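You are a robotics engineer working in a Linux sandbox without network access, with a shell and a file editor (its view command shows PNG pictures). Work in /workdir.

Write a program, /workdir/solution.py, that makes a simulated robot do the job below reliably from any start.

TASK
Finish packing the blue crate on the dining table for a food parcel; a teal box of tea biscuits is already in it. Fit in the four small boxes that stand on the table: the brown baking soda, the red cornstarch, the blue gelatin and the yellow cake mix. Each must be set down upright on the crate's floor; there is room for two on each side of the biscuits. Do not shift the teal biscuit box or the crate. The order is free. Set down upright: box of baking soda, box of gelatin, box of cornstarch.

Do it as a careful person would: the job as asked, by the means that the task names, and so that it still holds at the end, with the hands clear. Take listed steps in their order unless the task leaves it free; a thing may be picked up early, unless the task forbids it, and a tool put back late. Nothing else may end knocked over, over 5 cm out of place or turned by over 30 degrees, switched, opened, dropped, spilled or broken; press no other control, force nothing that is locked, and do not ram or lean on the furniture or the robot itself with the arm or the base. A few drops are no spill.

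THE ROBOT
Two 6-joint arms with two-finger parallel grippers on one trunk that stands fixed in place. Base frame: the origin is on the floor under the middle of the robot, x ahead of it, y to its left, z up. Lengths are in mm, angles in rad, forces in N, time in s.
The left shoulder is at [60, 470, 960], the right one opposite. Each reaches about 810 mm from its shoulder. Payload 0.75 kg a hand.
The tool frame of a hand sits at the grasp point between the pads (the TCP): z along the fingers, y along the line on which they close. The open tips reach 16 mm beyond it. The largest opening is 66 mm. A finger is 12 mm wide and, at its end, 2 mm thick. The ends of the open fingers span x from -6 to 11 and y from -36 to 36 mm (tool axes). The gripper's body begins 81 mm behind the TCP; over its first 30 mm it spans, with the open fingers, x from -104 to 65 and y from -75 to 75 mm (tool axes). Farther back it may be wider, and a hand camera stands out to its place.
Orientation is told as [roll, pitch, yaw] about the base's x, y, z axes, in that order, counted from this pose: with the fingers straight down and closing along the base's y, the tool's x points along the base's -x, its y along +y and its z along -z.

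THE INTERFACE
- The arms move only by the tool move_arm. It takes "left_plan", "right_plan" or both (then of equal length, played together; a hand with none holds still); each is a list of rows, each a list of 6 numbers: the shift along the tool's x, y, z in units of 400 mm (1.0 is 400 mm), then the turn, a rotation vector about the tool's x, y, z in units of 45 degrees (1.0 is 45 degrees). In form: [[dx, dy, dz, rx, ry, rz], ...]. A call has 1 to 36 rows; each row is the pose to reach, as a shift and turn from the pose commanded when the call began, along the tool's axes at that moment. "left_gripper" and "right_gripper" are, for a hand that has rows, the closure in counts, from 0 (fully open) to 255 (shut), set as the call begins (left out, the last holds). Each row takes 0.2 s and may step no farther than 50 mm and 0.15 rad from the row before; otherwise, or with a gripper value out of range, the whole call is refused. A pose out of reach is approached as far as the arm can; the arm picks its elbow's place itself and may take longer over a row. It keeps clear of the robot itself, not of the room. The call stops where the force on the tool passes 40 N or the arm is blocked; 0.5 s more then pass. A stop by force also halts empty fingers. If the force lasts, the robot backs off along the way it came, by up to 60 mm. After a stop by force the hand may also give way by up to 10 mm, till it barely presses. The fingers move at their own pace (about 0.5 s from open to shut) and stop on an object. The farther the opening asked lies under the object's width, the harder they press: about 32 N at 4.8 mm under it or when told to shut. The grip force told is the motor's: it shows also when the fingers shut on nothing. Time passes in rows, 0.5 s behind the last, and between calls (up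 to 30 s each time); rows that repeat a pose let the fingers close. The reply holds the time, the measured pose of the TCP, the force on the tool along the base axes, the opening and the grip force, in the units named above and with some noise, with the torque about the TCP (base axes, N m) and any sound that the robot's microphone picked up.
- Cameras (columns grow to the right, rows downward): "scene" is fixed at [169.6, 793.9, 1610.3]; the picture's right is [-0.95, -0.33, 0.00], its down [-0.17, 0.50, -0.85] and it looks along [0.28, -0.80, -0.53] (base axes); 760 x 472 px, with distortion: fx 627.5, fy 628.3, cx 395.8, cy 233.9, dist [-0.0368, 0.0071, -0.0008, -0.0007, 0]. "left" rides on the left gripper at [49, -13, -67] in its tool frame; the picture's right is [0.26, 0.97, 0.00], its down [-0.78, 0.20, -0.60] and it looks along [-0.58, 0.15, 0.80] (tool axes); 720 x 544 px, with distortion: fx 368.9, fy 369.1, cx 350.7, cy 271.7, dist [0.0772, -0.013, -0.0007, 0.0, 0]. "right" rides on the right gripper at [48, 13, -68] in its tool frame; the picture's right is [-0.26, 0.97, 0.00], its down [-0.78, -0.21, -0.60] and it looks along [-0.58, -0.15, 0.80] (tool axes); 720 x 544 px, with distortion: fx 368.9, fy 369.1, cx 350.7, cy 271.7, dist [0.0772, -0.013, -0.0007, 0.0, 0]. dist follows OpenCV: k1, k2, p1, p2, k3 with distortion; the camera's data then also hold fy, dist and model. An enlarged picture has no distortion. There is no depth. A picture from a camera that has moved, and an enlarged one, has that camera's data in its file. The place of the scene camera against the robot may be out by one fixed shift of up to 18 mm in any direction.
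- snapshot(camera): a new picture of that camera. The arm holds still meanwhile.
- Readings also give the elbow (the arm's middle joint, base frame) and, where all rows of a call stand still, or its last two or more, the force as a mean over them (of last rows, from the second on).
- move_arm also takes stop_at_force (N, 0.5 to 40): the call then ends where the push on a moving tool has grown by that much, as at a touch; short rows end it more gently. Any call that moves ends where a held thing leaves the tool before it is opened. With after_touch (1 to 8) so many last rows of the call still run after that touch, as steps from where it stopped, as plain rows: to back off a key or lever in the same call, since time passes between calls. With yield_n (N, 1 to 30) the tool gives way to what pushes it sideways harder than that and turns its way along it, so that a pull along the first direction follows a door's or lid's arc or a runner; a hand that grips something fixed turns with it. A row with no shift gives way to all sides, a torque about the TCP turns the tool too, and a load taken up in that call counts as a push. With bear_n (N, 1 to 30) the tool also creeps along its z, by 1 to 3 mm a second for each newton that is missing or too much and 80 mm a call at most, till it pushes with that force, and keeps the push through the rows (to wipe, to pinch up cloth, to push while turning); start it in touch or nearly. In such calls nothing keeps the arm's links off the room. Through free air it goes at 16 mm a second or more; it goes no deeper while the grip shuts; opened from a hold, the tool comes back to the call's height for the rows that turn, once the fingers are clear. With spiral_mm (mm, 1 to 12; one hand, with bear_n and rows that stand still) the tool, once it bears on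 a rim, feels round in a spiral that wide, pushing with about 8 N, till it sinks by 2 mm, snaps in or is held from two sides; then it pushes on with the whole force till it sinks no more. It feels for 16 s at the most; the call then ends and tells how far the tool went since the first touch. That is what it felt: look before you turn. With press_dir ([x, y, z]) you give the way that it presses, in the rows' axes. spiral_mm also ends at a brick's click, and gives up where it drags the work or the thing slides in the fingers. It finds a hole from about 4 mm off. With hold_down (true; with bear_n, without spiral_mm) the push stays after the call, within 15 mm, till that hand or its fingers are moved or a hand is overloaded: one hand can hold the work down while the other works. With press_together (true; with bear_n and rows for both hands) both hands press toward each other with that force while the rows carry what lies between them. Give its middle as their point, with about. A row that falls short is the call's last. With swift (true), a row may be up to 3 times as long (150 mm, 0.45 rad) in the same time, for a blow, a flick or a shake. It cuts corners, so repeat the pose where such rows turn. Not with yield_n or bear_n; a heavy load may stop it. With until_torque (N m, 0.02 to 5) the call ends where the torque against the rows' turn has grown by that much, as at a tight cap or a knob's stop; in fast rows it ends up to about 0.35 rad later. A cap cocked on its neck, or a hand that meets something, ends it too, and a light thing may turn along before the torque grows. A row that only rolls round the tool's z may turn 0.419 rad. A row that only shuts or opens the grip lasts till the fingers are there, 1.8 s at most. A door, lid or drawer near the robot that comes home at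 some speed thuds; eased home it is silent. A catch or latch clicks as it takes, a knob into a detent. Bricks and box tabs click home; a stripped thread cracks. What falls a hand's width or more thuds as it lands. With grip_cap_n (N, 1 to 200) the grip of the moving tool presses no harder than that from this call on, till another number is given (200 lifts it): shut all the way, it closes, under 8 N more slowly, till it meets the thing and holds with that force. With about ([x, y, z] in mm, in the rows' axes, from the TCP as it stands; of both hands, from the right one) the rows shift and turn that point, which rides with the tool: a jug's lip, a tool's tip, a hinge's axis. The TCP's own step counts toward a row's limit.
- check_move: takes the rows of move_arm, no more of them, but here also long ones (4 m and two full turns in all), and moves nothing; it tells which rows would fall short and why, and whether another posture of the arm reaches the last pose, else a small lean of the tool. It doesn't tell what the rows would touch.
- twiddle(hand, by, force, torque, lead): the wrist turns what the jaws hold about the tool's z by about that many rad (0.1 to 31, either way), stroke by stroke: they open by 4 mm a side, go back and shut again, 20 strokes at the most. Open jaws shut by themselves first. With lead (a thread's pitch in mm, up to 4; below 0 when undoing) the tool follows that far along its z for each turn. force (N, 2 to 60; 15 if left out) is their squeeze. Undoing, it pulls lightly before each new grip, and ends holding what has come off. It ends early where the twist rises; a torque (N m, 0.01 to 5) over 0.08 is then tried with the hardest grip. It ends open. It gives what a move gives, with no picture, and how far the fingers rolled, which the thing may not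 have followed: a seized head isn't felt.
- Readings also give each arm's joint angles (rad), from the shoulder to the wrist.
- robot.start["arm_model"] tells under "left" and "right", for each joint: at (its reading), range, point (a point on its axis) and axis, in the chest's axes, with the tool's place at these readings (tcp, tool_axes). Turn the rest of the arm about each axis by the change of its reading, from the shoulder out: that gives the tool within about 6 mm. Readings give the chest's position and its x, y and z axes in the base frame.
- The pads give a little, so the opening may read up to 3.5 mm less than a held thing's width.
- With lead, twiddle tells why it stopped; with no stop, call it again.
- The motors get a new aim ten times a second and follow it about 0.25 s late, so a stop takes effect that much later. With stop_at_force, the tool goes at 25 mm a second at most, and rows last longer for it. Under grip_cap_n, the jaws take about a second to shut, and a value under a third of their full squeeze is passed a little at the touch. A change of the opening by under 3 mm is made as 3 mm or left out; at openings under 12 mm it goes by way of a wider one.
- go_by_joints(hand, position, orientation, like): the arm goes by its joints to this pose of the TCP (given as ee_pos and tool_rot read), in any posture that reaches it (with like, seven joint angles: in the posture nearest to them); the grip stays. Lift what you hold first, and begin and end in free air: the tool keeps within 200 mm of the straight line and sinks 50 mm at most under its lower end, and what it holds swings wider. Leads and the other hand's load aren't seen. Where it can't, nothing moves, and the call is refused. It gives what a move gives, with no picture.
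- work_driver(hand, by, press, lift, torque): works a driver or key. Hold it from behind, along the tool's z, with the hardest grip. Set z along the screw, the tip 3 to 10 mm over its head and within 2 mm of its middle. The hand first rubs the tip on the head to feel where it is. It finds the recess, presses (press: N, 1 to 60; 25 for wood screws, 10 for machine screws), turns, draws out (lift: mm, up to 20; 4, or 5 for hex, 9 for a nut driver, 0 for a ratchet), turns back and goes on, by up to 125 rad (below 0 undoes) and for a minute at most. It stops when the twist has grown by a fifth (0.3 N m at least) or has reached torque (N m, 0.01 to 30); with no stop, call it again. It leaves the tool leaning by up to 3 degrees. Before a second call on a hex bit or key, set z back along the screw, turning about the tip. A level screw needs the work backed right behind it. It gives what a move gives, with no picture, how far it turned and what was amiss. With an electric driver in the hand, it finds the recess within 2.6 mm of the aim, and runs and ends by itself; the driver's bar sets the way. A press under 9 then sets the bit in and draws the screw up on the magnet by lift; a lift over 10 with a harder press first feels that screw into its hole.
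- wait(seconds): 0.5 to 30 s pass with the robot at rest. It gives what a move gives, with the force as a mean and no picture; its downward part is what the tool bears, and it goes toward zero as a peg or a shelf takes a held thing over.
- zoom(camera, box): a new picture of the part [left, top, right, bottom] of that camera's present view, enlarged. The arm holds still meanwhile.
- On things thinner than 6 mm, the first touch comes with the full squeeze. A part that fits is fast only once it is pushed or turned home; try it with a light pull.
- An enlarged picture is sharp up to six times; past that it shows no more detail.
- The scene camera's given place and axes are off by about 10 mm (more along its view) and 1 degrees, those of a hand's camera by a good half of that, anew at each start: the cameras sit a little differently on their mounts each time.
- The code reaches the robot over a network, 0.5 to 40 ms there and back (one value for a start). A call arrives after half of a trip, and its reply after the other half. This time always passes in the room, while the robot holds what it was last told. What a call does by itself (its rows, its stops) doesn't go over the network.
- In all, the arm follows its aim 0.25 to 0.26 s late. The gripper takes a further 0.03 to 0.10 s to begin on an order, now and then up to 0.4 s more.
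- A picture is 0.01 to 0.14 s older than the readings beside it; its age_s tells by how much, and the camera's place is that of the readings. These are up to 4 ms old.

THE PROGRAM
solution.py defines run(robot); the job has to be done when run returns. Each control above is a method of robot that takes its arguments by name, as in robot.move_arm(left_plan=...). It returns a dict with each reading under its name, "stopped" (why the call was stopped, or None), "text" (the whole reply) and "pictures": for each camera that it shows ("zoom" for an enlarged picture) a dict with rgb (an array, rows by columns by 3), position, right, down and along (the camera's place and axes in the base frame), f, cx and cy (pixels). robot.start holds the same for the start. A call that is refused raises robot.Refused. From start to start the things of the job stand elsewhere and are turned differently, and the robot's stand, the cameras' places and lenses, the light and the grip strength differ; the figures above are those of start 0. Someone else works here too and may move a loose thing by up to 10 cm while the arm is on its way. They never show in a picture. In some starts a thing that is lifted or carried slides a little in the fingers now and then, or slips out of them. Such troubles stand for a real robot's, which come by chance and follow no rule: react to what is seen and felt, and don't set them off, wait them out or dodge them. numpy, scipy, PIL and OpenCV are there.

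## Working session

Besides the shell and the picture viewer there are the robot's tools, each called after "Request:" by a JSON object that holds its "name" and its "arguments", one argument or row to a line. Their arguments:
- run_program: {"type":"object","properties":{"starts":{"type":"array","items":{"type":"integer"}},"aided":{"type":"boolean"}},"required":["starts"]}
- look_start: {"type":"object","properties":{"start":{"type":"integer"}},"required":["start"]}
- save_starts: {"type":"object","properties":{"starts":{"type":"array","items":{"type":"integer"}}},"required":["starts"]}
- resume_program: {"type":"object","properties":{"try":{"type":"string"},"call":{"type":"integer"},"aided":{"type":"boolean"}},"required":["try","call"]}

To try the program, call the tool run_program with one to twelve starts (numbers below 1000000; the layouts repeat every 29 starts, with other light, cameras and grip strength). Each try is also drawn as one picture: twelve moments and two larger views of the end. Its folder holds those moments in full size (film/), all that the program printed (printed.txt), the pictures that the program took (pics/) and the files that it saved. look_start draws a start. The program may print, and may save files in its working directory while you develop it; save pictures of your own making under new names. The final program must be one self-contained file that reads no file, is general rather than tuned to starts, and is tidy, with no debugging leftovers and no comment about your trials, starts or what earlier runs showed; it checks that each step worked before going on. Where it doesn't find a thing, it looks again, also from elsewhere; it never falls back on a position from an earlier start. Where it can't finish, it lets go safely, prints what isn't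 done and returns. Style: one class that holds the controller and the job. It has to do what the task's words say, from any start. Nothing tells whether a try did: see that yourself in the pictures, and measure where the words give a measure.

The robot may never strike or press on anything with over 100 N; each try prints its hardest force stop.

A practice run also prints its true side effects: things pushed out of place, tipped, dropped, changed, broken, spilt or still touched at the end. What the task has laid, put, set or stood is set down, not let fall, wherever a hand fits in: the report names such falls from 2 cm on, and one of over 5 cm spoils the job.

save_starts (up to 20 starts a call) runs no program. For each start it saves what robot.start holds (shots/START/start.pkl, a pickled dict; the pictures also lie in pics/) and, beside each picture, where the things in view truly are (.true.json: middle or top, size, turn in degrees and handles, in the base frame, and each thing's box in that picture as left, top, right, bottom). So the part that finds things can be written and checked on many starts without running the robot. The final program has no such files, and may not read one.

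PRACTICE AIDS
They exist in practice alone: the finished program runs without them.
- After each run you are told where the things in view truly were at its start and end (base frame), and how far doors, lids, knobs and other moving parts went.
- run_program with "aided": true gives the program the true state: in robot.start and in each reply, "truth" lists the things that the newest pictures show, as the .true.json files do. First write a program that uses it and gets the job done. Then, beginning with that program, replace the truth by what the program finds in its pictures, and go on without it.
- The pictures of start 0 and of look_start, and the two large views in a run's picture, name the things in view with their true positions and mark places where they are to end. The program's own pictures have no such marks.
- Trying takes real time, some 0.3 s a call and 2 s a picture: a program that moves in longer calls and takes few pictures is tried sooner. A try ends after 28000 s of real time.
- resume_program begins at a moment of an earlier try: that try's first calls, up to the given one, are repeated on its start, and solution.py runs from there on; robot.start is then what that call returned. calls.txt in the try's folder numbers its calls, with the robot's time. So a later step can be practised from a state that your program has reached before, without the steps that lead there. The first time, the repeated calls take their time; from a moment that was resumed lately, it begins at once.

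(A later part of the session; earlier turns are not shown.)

Request:
{"name": "run_program", "arguments": {
  "starts": [11,8,13,2],
  "aided": true
}}

```text
start 11: the program ran to its end; ended at 130 s after 146 calls; force stops 0; side effects: none; picture: runs/005_start11/film.png
truly, at the start (base frame, mm): box of baking soda middle [719.0, -209.0, 825.0], turned 178.0 degrees; recycling crate middle [580.0, -50.0, 805.0], turned 0.0 degrees; box of gelatin middle [637.0, 113.0, 825.0], turned -100.0 degrees; box of cornstarch middle [500.0, -270.0, 825.0], turned 0.0 degrees; box of cake mix middle [517.0, 246.0, 825.0], turned 50.0 degrees; box of tea biscuits middle [580.0, -50.0, 794.0], turned 90.0 degrees
truly, at the end (base frame, mm): box of baking soda middle [719.0, -209.0, 825.0], turned 178.0 degrees; recycling crate middle [580.0, -50.0, 805.0], turned 0.0 degrees; box of gelatin middle [637.0, 113.0, 825.0], turned -100.0 degrees; box of cornstarch middle [500.0, -270.0, 825.0], turned 0.0 degrees; box of cake mix middle [517.0, 246.0, 825.0], turned 50.0 degrees
truly, parts that move: near table leaf slides from 0 (shut) to 300 (open) mm: 0 at the start, 0 to 0 on the way, 0 at the end
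, 6.0] w 65.9 0.0 []
right [457.2 -97.1 972.2] err [ 1.3 -3.6 -7.3] [-1.4 -0.5  0.1]  F [-11.3, -13.0, -2.7] w 65.9 0.0 []
right [436.9 -92.8 969.7] err [ 2.  -3.8 -7. ] [-1.4 -0.4 -0.1]  F [-11.2, -14.1, -4.3] w 65.9 0.0 []
right [415.1 -88.3 970.4] err [ 1.8 -3.7 -7.4] [-1.5 -0.5  0. ]  F [-11.2, -15.0, -4.4] w 65.9 0.1 []
right [392.1 -83.2 974.6] err [ 0.4 -3.5 -7.4] [-1.5 -0.3  0.1]  F [-10.3, -13.1, -3.5] w 65.9 0.1 []
right [ 422.3 -110.5  978.4] err [ -0.4  -0.5 -23.6] [-2.8  1.1 -0.2]  F [16.0, 16.6, 2.9] w 65.9 0.1 []
right [ 448.1 -137.9  982.8] err [ -0.5  -0.1 -22.9] [-2.9  1.2 -0.3]  F [13.9, 12.8, 0.7] w 65.9 0.2 []
right [ 469.5 -166.9  987.7] err [ -0.3  -0.4 -22.8] [-2.5  1.5 -0.1]  F [0.3, 2.2, -7.4] w 65.9 0.0 []
right [ 487.4 -198.8  992.9] err [ -1.1  -0.5 -16.1] [-2.   1.1  0.1]  F [-7.1, -2.5, -7.8] w 65.9 0.0 []
right [ 473.  -192.  1014.3] err [  3.2  -1.7 -18.9] [-2.2  1.5  0.3]  F [17.5, 8.0, 3.1] w 65.9 0.1 []
right [ 461.2 -189.8 1038. ] err [  3.6  -0.3 -17.9] [-2.3  1.4  0.1]  F [16.5, 7.8, 3.6] w 65.9 0.1 []
right [ 451.  -192.8 1063.6] err [  3.5   0.8 -16.5] [-2.1  1.4  0.3]  F [14.6, 6.9, 3.7] w 65.9 0.0 []
right [ 441.3 -201.4 1090.6] err [  3.6   1.2 -14.4] [-1.7  1.2  0. ]  F [13.6, 6.3, 4.0] w 65.9 0.1 []
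right [ 448.9 -223.7 1070.9] err [ 0.1  1.4 -0.4] [-1.  -0.8 -0.1]  F [-3.7, 0.2, 1.5] w 65.9 0.1 []
right [ 456.1 -248.1 1051.4] err [-1.   0.6 -0.9] [-1.  -0.5  0. ]  F [-6.2, -0.6, -1.3] w 65.9 0.0 []
right [ 463.1 -274.7 1032.3] err [-1.2 -0.7 -3.3] [-1.1 -0.1 -0.1]  F [-13.6, -2.0, -5.3] w 65.9 0.0 []
right [ 470.3 -303.5 1013.6] err [-2.5 -0.  -2.8] [-1.   0.1 -0.3]  F [-14.0, -1.5, -4.6] w 65.9 0.1 []
right [ 451.4 -263.7 1014.4] err [  2.   -2.  -14.2] [-1.2  1.5  0.2]  F [15.9, 4.0, 1.8] w 65.9 0.1 []
right [ 432.3 -224.3 1015.2] err [  1.6  -2.1 -14.7] [-1.7  1.2  0.3]  F [15.7, 5.7, 2.0] w 65.9 0.1 []
right [ 413.  -185.2 1016. ] err [  0.6  -1.8 -16.7] [-2.1  1.2  0. ]  F [10.4, 4.9, -0.6] w 65.9 0.0 []
right [ 393.3 -146.5 1016.9] err [ -0.8  -3.4 -10.5] [-1.7  0.7  0.1]  F [-5.6, -7.0, -3.7] w 65.9 0.0 []
right [ 384.5 -211.6 1028.6] err [  2.4   3.9 -13.4] [-1.6  0.3  0.5]  F [10.5, 8.7, 1.0] w 65.9 0.1 []
right [ 370.6 -276.3 1042.8] err [ 2.9  3.7 -9.9] [-1.2  0.5  0.6]  F [10.6, 6.7, 2.2] w 65.9 0.0 []
right [ 352.3 -339.4 1059.8] err [ 2.6  3.3 -7.7] [-1.1  0.7  0.5]  F [11.1, 5.6, 2.0] w 65.9 0.0 []
right [ 330. -400. 1080.] err [-0.1  1.4 -7.8] [-1.   1.   0.1]  F [3.1, 1.5, -7.8] w 65.9 0.0 []

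start 8: the program ran to its end; ended at 132 s after 146 calls; force stops 0; side effects: none; picture: runs/005_start8/film.png
truly, at the start (base frame, mm): box of baking soda middle [579.0, -375.0, 825.0], turned 129.0 degrees; recycling crate middle [530.0, -100.0, 805.0], turned 0.0 degrees; box of gelatin middle [600.0, 120.0, 825.0], turned 0.0 degrees; box of cornstarch middle [406.0, -386.0, 825.0], turned 93.0 degrees; box of cake mix middle [459.0, 169.0, 825.0], turned 84.0 degrees; box of tea biscuits middle [530.0, -100.0, 794.0], turned 90.0 degrees
truly, at the end (base frame, mm): box of baking soda middle [579.0, -375.0, 825.0], turned 129.0 degrees; recycling crate middle [530.0, -100.0, 805.0], turned 0.0 degrees; box of gelatin middle [600.0, 120.0, 825.0], turned 0.0 degrees; box of cornstarch middle [406.0, -386.0, 825.0], turned 93.0 degrees; box of cake mix middle [459.0, 169.0, 825.0], turned 84.0 degrees
.4 -0.5 -0. ]  F [-11.8, -12.9, -4.0] w 65.9 0.0 []
right [ 422.3 -160.5  978.4] err [-0.2  1.3 -9.2] [-1.4  0.6 -0.2]  F [14.0, 12.5, 2.0] w 65.9 0.0 []
right [ 448.1 -187.9  982.8] err [ -0.3   0.8 -11.9] [-1.1  1.  -0.1]  F [6.6, 5.2, -3.0] w 65.9 0.0 []
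right [ 469.5 -216.9  987.7] err [-1.1  0.1 -9.5] [-0.9  0.7 -0.2]  F [-4.8, -1.4, -7.3] w 65.9 0.0 []
right [ 487.4 -248.8  992.9] err [-2.1 -0.3  2.1] [-0.  -0.3 -0.2]  F [-16.8, -6.0, -5.5] w 65.9 0.0 []
right [ 473.  -242.  1014.3] err [  2.1  -1.2 -10. ] [-0.9  1.2  0.5]  F [17.6, 5.1, 2.3] w 65.9 0.1 []
right [ 461.2 -239.8 1038. ] err [ 2.4 -1.4 -8.9] [-0.8  1.2  0.4]  F [15.9, 5.0, 4.2] w 65.9 0.0 []
right [ 451.  -242.8 1063.6] err [ 2.3 -1.1 -7.6] [-0.7  1.   0.3]  F [14.6, 5.0, 3.5] w 65.9 0.0 []
right [ 441.3 -251.4 1090.6] err [ 1.6  0.6 -5.8] [-0.4  0.9  0.1]  F [14.6, 3.8, 5.2] w 65.9 0.0 []
right [ 448.9 -273.7 1070.9] err [-2.5 -0.1  3.8] [ 0.  -0.6 -0.1]  F [-6.3, -0.6, -3.0] w 65.9 0.1 []
right [ 456.1 -298.1 1051.4] err [-2.9 -0.4  2.1] [ 0.  -0.5 -0.2]  F [-13.3, -1.9, -5.4] w 65.9 0.1 []
right [ 463.1 -324.7 1032.3] err [-2.8 -0.4  1.9] [ 0.1 -0.1 -0.2]  F [-13.1, 0.5, -4.7] w 65.9 0.0 []
right [ 470.3 -353.5 1013.6] err [-2.5  0.1  2. ] [ 0.4 -0.4 -0.2]  F [-14.3, 1.0, -4.4] w 65.9 0.1 []
right [ 451.4 -313.7 1014.4] err [ 1.9 -1.8 -6.5] [0.  0.9 0.2]  F [14.9, 1.3, 2.3] w 65.9 0.0 []
right [ 432.3 -274.3 1015.2] err [ 2.  -1.2 -6.4] [-0.2  1.1  0.3]  F [14.8, 3.4, 2.8] w 65.9 0.0 []
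right [ 413.  -235.2 1016. ] err [ 1.9 -0.7 -6.7] [-0.2  0.9  0.1]  F [13.5, 5.4, 2.7] w 65.9 0.2 []
right [ 393.3 -196.5 1016.9] err [ 1.1 -1.1 -6.8] [-0.7  0.5  0.1]  F [14.2, 7.5, 1.9] w 65.9 0.1 []
right [ 384.  -173.4 1020.8] err [-0.7 -3.3  0.7] [ 0.1 -0.6 -0.1]  F [-9.9, -8.6, -4.8] w 65.9 0.0 []
right [ 372.1 -151.1 1025.1] err [-1.2 -2.7  0.9] [ 0.2 -0.4 -0.1]  F [-9.0, -9.4, -6.3] w 65.9 0.1 []
right [ 357.8 -129.  1030.1] err [-0.7 -3.   0.6] [ 0.1 -0.6 -0. ]  F [-8.4, -11.3, -7.1] w 65.9 0.0 []
right [ 340.9 -106.9 1035.7] err [-0.4 -2.8  0.3] [ 0.  -0.6  0.1]  F [-7.8, -13.4, -7.2] w 65.9 0.1 []
right [ 338.7 -180.6 1045.5] err [ 1.4  4.4 -6.6] [-0.9 -0.   0.2]  F [9.2, 11.7, 3.3] w 65.9 0.1 []
right [ 336.1 -254.1 1056.1] err [ 1.4  3.6 -5.5] [-0.4 -0.1 -0.1]  F [10.4, 8.8, 3.5] w 65.9 0.1 []
right [ 333.1 -327.2 1067.6] err [ 1.7  2.8 -2. ] [-0.2 -0.1  0. ]  F [11.2, 6.5, 3.6] w 65.9 0.0 []
right [ 330. -400. 1080.] err [ 1.9  1.3 -2.3] [ 0.   0.3 -0. ]  F [8.2, 4.1, 0.5] w 65.9 0.1 []

start 13: the program ran to its end; ended at 131 s after 146 calls; force stops 0; side effects: none; picture: runs/005_start13/film.png
truly, at the start (base frame, mm): box of baking soda middle [586.0, -280.0, 825.0], turned 1.0 degrees; recycling crate middle [580.0, 50.0, 805.0], turned 0.0 degrees; box of gelatin middle [693.0, 226.0, 825.0], turned -77.0 degrees; box of cornstarch middle [436.0, -148.0, 825.0], turned 82.0 degrees; box of cake mix middle [497.0, 232.0, 825.0], turned 87.0 degrees; box of tea biscuits middle [580.0, 50.0, 794.0], turned 90.0 degrees
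truly, at the end (base frame, mm): box of baking soda middle [586.0, -280.0, 825.0], turned 1.0 degrees; recycling crate middle [580.0, 50.0, 805.0], turned 0.0 degrees; box of gelatin middle [693.0, 226.0, 825.0], turned -77.0 degrees; box of cornstarch middle [436.0, -148.0, 825.0], turned 82.0 degrees; box of cake mix middle [497.0, 232.0, 825.0], turned 87.0 degrees
truly, parts that move: near table leaf slides from 0 (shut) to 300 (open) mm: 0 at the start, 0 to 0 on the way, 0 at the end
  0.2]  F [-5.9, -11.2, -2.6] w 66.0 0.0 []
right [ 396.7  -70.6 1040.6] err [-3.6 -3.  -8.3] [-1.3 -0.4  0.2]  F [-9.8, -12.3, -6.5] w 66.0 0.0 []
right [ 423.   -69.3 1045.1] err [-4.4 -2.3 -8. ] [-1.5 -0.2 -0. ]  F [-11.7, -12.6, -6.8] w 66.0 0.1 []
right [ 448.9  -68.8 1050.8] err [-3.5 -1.1 -7.7] [-1.4 -0.2 -0. ]  F [-14.1, -14.5, -7.4] w 66.0 0.0 []
right [ 474.7  -68.9 1057.7] err [-3.4  0.  -7.7] [-1.3 -0.1  0.2]  F [-19.7, -19.0, -11.3] w 66.0 0.1 []
right [ 475.2  -50.1 1036.8] err [-1.3 -1.6 -3.7] [-1.3 -0.2  0. ]  F [3.9, 3.7, 6.9] w 66.0 0.1 []
right [ 475.6  -32.5 1016.5] err [-0.6 -2.1 -3.3] [-1.2 -0.   0.3]  F [2.7, 3.2, 7.1] w 66.0 0.0 []
right [475.8 -16.3 996.9] err [-0.6 -2.7 -5.1] [-1.2 -0.2 -0.1]  F [2.6, 2.8, 7.4] w 66.0 0.0 []
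right [475.6  -1.3 977.7] err [-0.2 -2.4 -7.1] [-1.5 -0.2 -0.1]  F [-0.5, -0.5, 4.4] w 66.0 0.2 []
right [480.1 -14.3 980.2] err [ -1.1  -1.4 -17.2] [-1.8  0.1 -0.1]  F [-10.2, -10.6, -5.3] w 66.0 0.1 []
right [482.2 -34.8 983.2] err [ -1.7  -1.6 -13. ] [-1.9  0.1 -0.1]  F [-15.4, -15.1, -5.4] w 66.0 0.1 []
right [483.9 -63.  987.2] err [-1.6 -2.2 -8. ] [-1.6 -0.1 -0. ]  F [-20.8, -17.0, -6.2] w 66.0 0.0 []
right [487.4 -98.8 992.9] err [-1.2 -0.4 -7. ] [-1.3 -0.2 -0.1]  F [-12.6, -8.1, -3.7] w 66.0 0.1 []
right [ 473.   -92.  1014.3] err [  3.   -1.1 -24.4] [-2.7  1.2  0.2]  F [22.2, 16.5, 5.1] w 66.0 0.1 []
right [ 461.2  -89.8 1038. ] err [  2.4  -0.3 -25.1] [-2.4  1.5  0.3]  F [18.7, 14.1, 4.3] w 66.0 0.1 []
right [ 451.   -92.8 1063.6] err [  1.7   1.  -23.9] [-2.7  1.2  0.2]  F [17.3, 14.3, 4.8] w 66.0 0.1 []
right [ 441.3 -101.4 1090.6] err [  1.9   2.7 -20.4] [-2.5  1.2 -0. ]  F [15.1, 12.9, 5.4] w 66.0 0.0 []
right [ 448.9 -123.7 1070.9] err [  1.7   3.6 -15.8] [-1.8  0.5  0. ]  F [10.2, 9.3, 3.0] w 66.0 0.1 []
right [ 456.1 -148.1 1051.4] err [ 1.7  1.4 -3.9] [-1.1 -0.7  0. ]  F [5.4, 3.8, 3.6] w 66.0 0.1 []
right [ 463.1 -174.7 1032.3] err [1.4 1.3 1.1] [-0.8 -0.8 -0.1]  F [2.2, 1.6, 4.4] w 66.0 0.1 []
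right [ 470.3 -203.5 1013.6] err [-0.8 -0.7 -1.8] [-1.1 -0.6  0. ]  F [-7.3, -1.3, 0.0] w 66.0 0.1 []
right [ 445.8 -252.5 1025.6] err [  3.6   1.5 -13.2] [-1.3  0.8  0.4]  F [15.8, 7.3, 1.9] w 66.0 0.1 []
right [ 414.  -303.  1040.3] err [ 4.6  1.8 -9. ] [-1.1  0.5  0.4]  F [14.7, 6.4, 1.8] w 66.0 0.0 []
right [ 375.2 -352.8 1058.3] err [ 4.3  0.4 -4.9] [-1.2  0.7  0.4]  F [14.7, 4.6, 5.8] w 66.0 0.1 []
right [ 330. -400. 1080.] err [ 3.7  1.2 -3. ] [-0.9  0.5  0.3]  F [12.0, 3.9, 4.8] w 66.0 0.1 []

start 2: the program ran to its end; ended at 140 s after 146 calls; force stops 0; side effects: none; picture: runs/005_start2/film.png
truly, at the start (base frame, mm): box of baking soda middle [452.0, -390.0, 825.0], turned 90.0 degrees; recycling crate middle [480.0, -150.0, 805.0], turned 0.0 degrees; box of gelatin middle [534.0, 96.0, 825.0], turned 164.0 degrees; box of cornstarch middle [349.0, -413.0, 825.0], turned 14.0 degrees; box of cake mix middle [400.0, 70.0, 825.0], turned 0.0 degrees; box of tea biscuits middle [480.0, -150.0, 794.0], turned 90.0 degrees
truly, at the end (base frame, mm): box of baking soda middle [452.0, -390.0, 825.0], turned 90.0 degrees; recycling crate middle [480.0, -150.0, 805.0], turned 0.0 degrees; box of gelatin middle [534.0, 96.0, 825.0], turned 164.0 degrees; box of cornstarch middle [349.0, -413.0, 825.0], turned 14.0 degrees; box of cake mix middle [400.0, 70.0, 825.0], turned 0.0 degrees; box of tea biscuits middle [480.0, -150.0, 794.0], turned 90.0 degrees
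truly, parts that move: near table leaf slides from 0 (shut) to 300 (open) mm: 0 at the start, 0 to 0 on the way, 0 at the end
 0.2]  F [14.3, 7.5, 3.2] w 66.0 0.0 []
right [ 384.  -223.4 1020.8] err [ 0.3 -1.8 -6.1] [-0.2  0.8  0.2]  F [-4.6, -3.3, -6.8] w 66.0 0.0 []
right [ 372.1 -201.1 1025.1] err [-0.7 -1.3  0.2] [ 0.1 -0.1 -0. ]  F [-8.9, -7.5, -4.9] w 66.0 0.1 []
right [ 357.8 -179.  1030.1] err [-0.2 -2.3  1.3] [-0. -0. -0.]  F [-9.4, -10.6, -6.1] w 66.0 0.0 []
right [ 340.9 -156.9 1035.7] err [-0.7 -1.4  0.1] [-0.1  0.1  0.1]  F [-8.6, -12.3, -6.3] w 66.0 0.0 []
right [ 340.4 -167.3 1043.6] err [-1.5  0.5 -3.4] [-0.4  0.3  0.5]  F [-7.5, -9.2, -7.2] w 66.0 0.0 []
right [ 338.5 -177.6 1051.5] err [ 0.5  1.1 -5.1] [-0.7  0.2  0.4]  F [-3.3, -4.3, -8.1] w 66.0 0.1 []
right [ 335.4 -187.3 1059.5] err [-0.4  1.6 -7.9] [-1.   0.8  0.6]  F [-4.6, -2.8, -9.3] w 66.0 0.1 []
right [ 331.1 -196.4 1067.6] err [ 1.5  1.3 -9.9] [-1.   0.9  0.3]  F [-1.2, -0.3, -8.4] w 66.0 0.1 []
right [ 350.  -225.8 1069. ] err [  2.1   1.9 -10.3] [-1.1  1.1  0. ]  F [6.6, 7.3, -1.7] w 66.0 0.1 []
right [ 368.7 -259.7 1071.2] err [ 0.4  1.1 -9.1] [-0.8  1.1  0.1]  F [-2.5, -2.1, -9.4] w 66.0 0.0 []
right [ 389.  -298.  1074.1] err [-0.6  0.9 -0.1] [ 0.1  0.1 -0.1]  F [-11.3, -5.2, -6.2] w 66.0 0.1 []
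right [ 412.8 -339.3 1077.9] err [-0.  -0.1  0.7] [ 0.1 -0.   0.1]  F [-15.0, -6.5, -9.6] w 66.0 0.1 []
right [ 429.3 -323.9 1064.8] err [-1.3 -0.4  2.8] [ 0.1 -0.2  0.4]  F [-1.1, 0.0, 5.0] w 66.0 0.0 []
right [ 446.6 -308.7 1054.8] err [-2.6 -1.1  0.4] [-0.4  0.3  0.5]  F [-11.4, -3.5, -3.1] w 66.0 0.0 []
right [ 464.8 -293.9 1047.6] err [-2.7 -1.3  0.1] [-0.3  0.5  0.2]  F [-16.0, -4.6, -5.0] w 66.0 0.0 []
right [ 483.7 -280.2 1043.4] err [-2.8 -1.7 -1.6] [-0.1  0.6  0.3]  F [-16.4, -3.6, -4.4] w 66.0 0.1 []
right [ 478.9 -246.7 1037.8] err [ 1.  -0.1 -2.2] [0.1 0.2 0.5]  F [7.3, 2.3, 5.4] w 66.0 0.1 []
right [ 464.4 -218.8 1032.2] err [-0.3 -0.5  0.2] [0.2 0.1 0.2]  F [-14.3, -9.6, -8.4] w 66.0 0.1 []
right [ 438.8 -191.5 1027.3] err [-1.  -0.2  1.2] [ 0.2 -0.1  0.4]  F [-13.7, -9.8, -5.8] w 66.0 0.1 []
right [ 403.  -159.9 1023.9] err [-0.9 -0.3  0.4] [ 0.1 -0.3  0.1]  F [-13.5, -14.3, -8.5] w 66.0 0.1 []
right [ 385.5 -218.6 1037.7] err [ 0.9  4.2 -8.3] [-0.9  1.  -0.1]  F [14.1, 11.9, 5.4] w 66.0 0.0 []
right [ 367.4 -278.1 1051.7] err [ 2.4  5.  -7.4] [-0.4  0.7  0. ]  F [13.0, 9.1, 3.5] w 66.0 0.1 []
right [ 348.9 -338.5 1065.8] err [ 2.9  4.3 -5.3] [-0.   0.6 -0.1]  F [13.2, 6.9, 3.5] w 66.0 0.0 []
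right [ 330. -400. 1080.] err [ 3.7  1.6 -5.9] [-0.2  0.7 -0.2]  F [11.7, 4.6, 4.7] w 66.0 0.2 []
```

```bash
cd /workdir; ls; ls dev src runs; cat src/a_head.py
```

```text
dev
layouts.txt
pics
runs
shots
solution.py
src
start0
dev:
cols.pkl
faces.pkl
fing.py
fing2.py
fitbb.py
head.py
kin.py
mont.py
rect.py
scenecams.pkl
stats.py
util.py
vis.py

runs:
003_start3
004_start8
005_start11
005_start13
005_start2
005_start8

src:
a_head.py
b_vision.py
"""Pack four small boxes upright into the blue crate, two on each side of the biscuits.

The arm's readings and the cameras' given places are too rough for the few millimetres of room in the crate.  So the
edges of the crate, the boxes and the fingers are fitted in every picture, and one Kalman filter keeps the places of
the things together with the errors of the arms and cameras.  All moves are planned and corrected in that estimate.

Lengths are in mm, angles in rad, poses are 4 x 4 matrices in the base frame.
"""
import itertools
from types import SimpleNamespace as Record

import cv2
import numpy as np
from scipy.spatial.transform import Rotation

DEG = np.pi / 180
EX, EY, EZ = np.eye(3)
HANDS = ("left", "right")

# The things: half sizes, and the colours of their print.
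BOX = np.array([42.5, 22.5, 70.0])
CRATE = np.array([130.0, 100.0, 50.0])
BISCUITS = np.array([22.5, 75.0, 35.0])
WALL = 4.0
TABLE_HEIGHT = 755.0
BOXES = {"baking soda": "brown", "cornstarch": "red", "gelatin": "navy", "cake mix": "yellow"}

# Hue and its tolerance in degrees, then the ranges of saturation and value.
COLOURS = {
    "brown": (26, 6, 0.22, 1.0, 0.15, 0.92),
    "red": (8, 8, 0.30, 1.0, 0.20, 1.0),
    "yellow": (37, 6, 0.38, 1.0, 0.40, 1.0),
    "navy": (204, 14, 0.10, 0.75, 0.05, 0.72),
    "pale": (42, 22, 0.0, 0.50, 0.42, 1.0),
    "teal": (181, 9, 0.35, 1.0, 0.25, 1.0),
    "blue": (207, 8, 0.42, 1.0, 0.15, 1.0),
    "dark": (0, 180, 0.0, 1.0, 0.0, 0.40),
    "any": (0, 180, 0.0, 1.0, 0.0, 1.0),
}
COLOUR_NAMES = list(COLOURS)
COLOUR_TABLE = np.array(list(COLOURS.values()), np.float32)
PALE, ANY = COLOUR_NAMES.index("pale"), COLOUR_NAMES.index("any")


# ---------------------------------------------------------------------------------------------------------------------
# Poses


def turn(axis, angle):
    """Rotation matrices about the x, y or z axis (0, 1, 2), for one angle or an array of them."""
    angle = np.asarray(angle, float)
    i, j = (axis + 1) % 3, (axis + 2) % 3
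    out = np.zeros(angle.shape + (3, 3))
    out[..., axis, axis] = 1
    out[..., i, i] = out[..., j, j] = np.cos(angle)
    out[..., j, i] = np.sin(angle)
    out[..., i, j] = -np.sin(angle)
    return out


def pose(rotation=np.eye(3), position=(0, 0, 0)):
    rotation, position = np.asarray(rotation, float), np.asarray(position, float)
    out = np.zeros(np.broadcast_shapes(rotation.shape[:-2], position.shape[:-1]) + (4, 4))
    out[..., :3, :3], out[..., :3, 3], out[..., 3, 3] = rotation, position, 1
    return out


def inverse(p):
    back = np.swapaxes(p[..., :3, :3], -1, -2)
    return pose(back, -(back @ p[..., :3, 3:])[..., 0])


def shifted(p, shift):
    return pose(p[..., :3, :3], p[..., :3, 3] + shift)


def step_pose(step):
    """The pose of a shift and a rotation vector."""
    return pose(Rotation.from_rotvec(step[..., 3:]).as_matrix(), step[..., :3])


def pose_step(p):
    return np.concatenate([p[..., :3, 3], Rotation.from_matrix(p[..., :3, :3]).as_rotvec()], -1)


def carry(p, points):
    """Points (n x 3) of a frame, in the frame that its pose or poses are given in."""
    return points @ np.swapaxes(p[..., :3, :3], -1, -2) + p[..., None, :3, 3]


def unit(v):
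    return v / (np.linalg.norm(v, axis=-1, keepdims=True) + 1e-9)


def wrap(angle, period=2 * np.pi):
    return (angle + period / 2) % period - period / 2


def yaw_of(p):
    return np.arctan2(p[..., 1, 0], p[..., 0, 0])


def tilt_of(p):
    return np.arccos(np.clip(p[..., 2, 2], -1, 1))


def corners(half):
    return np.array(list(itertools.product((-1, 1), repeat=3))) * half
```

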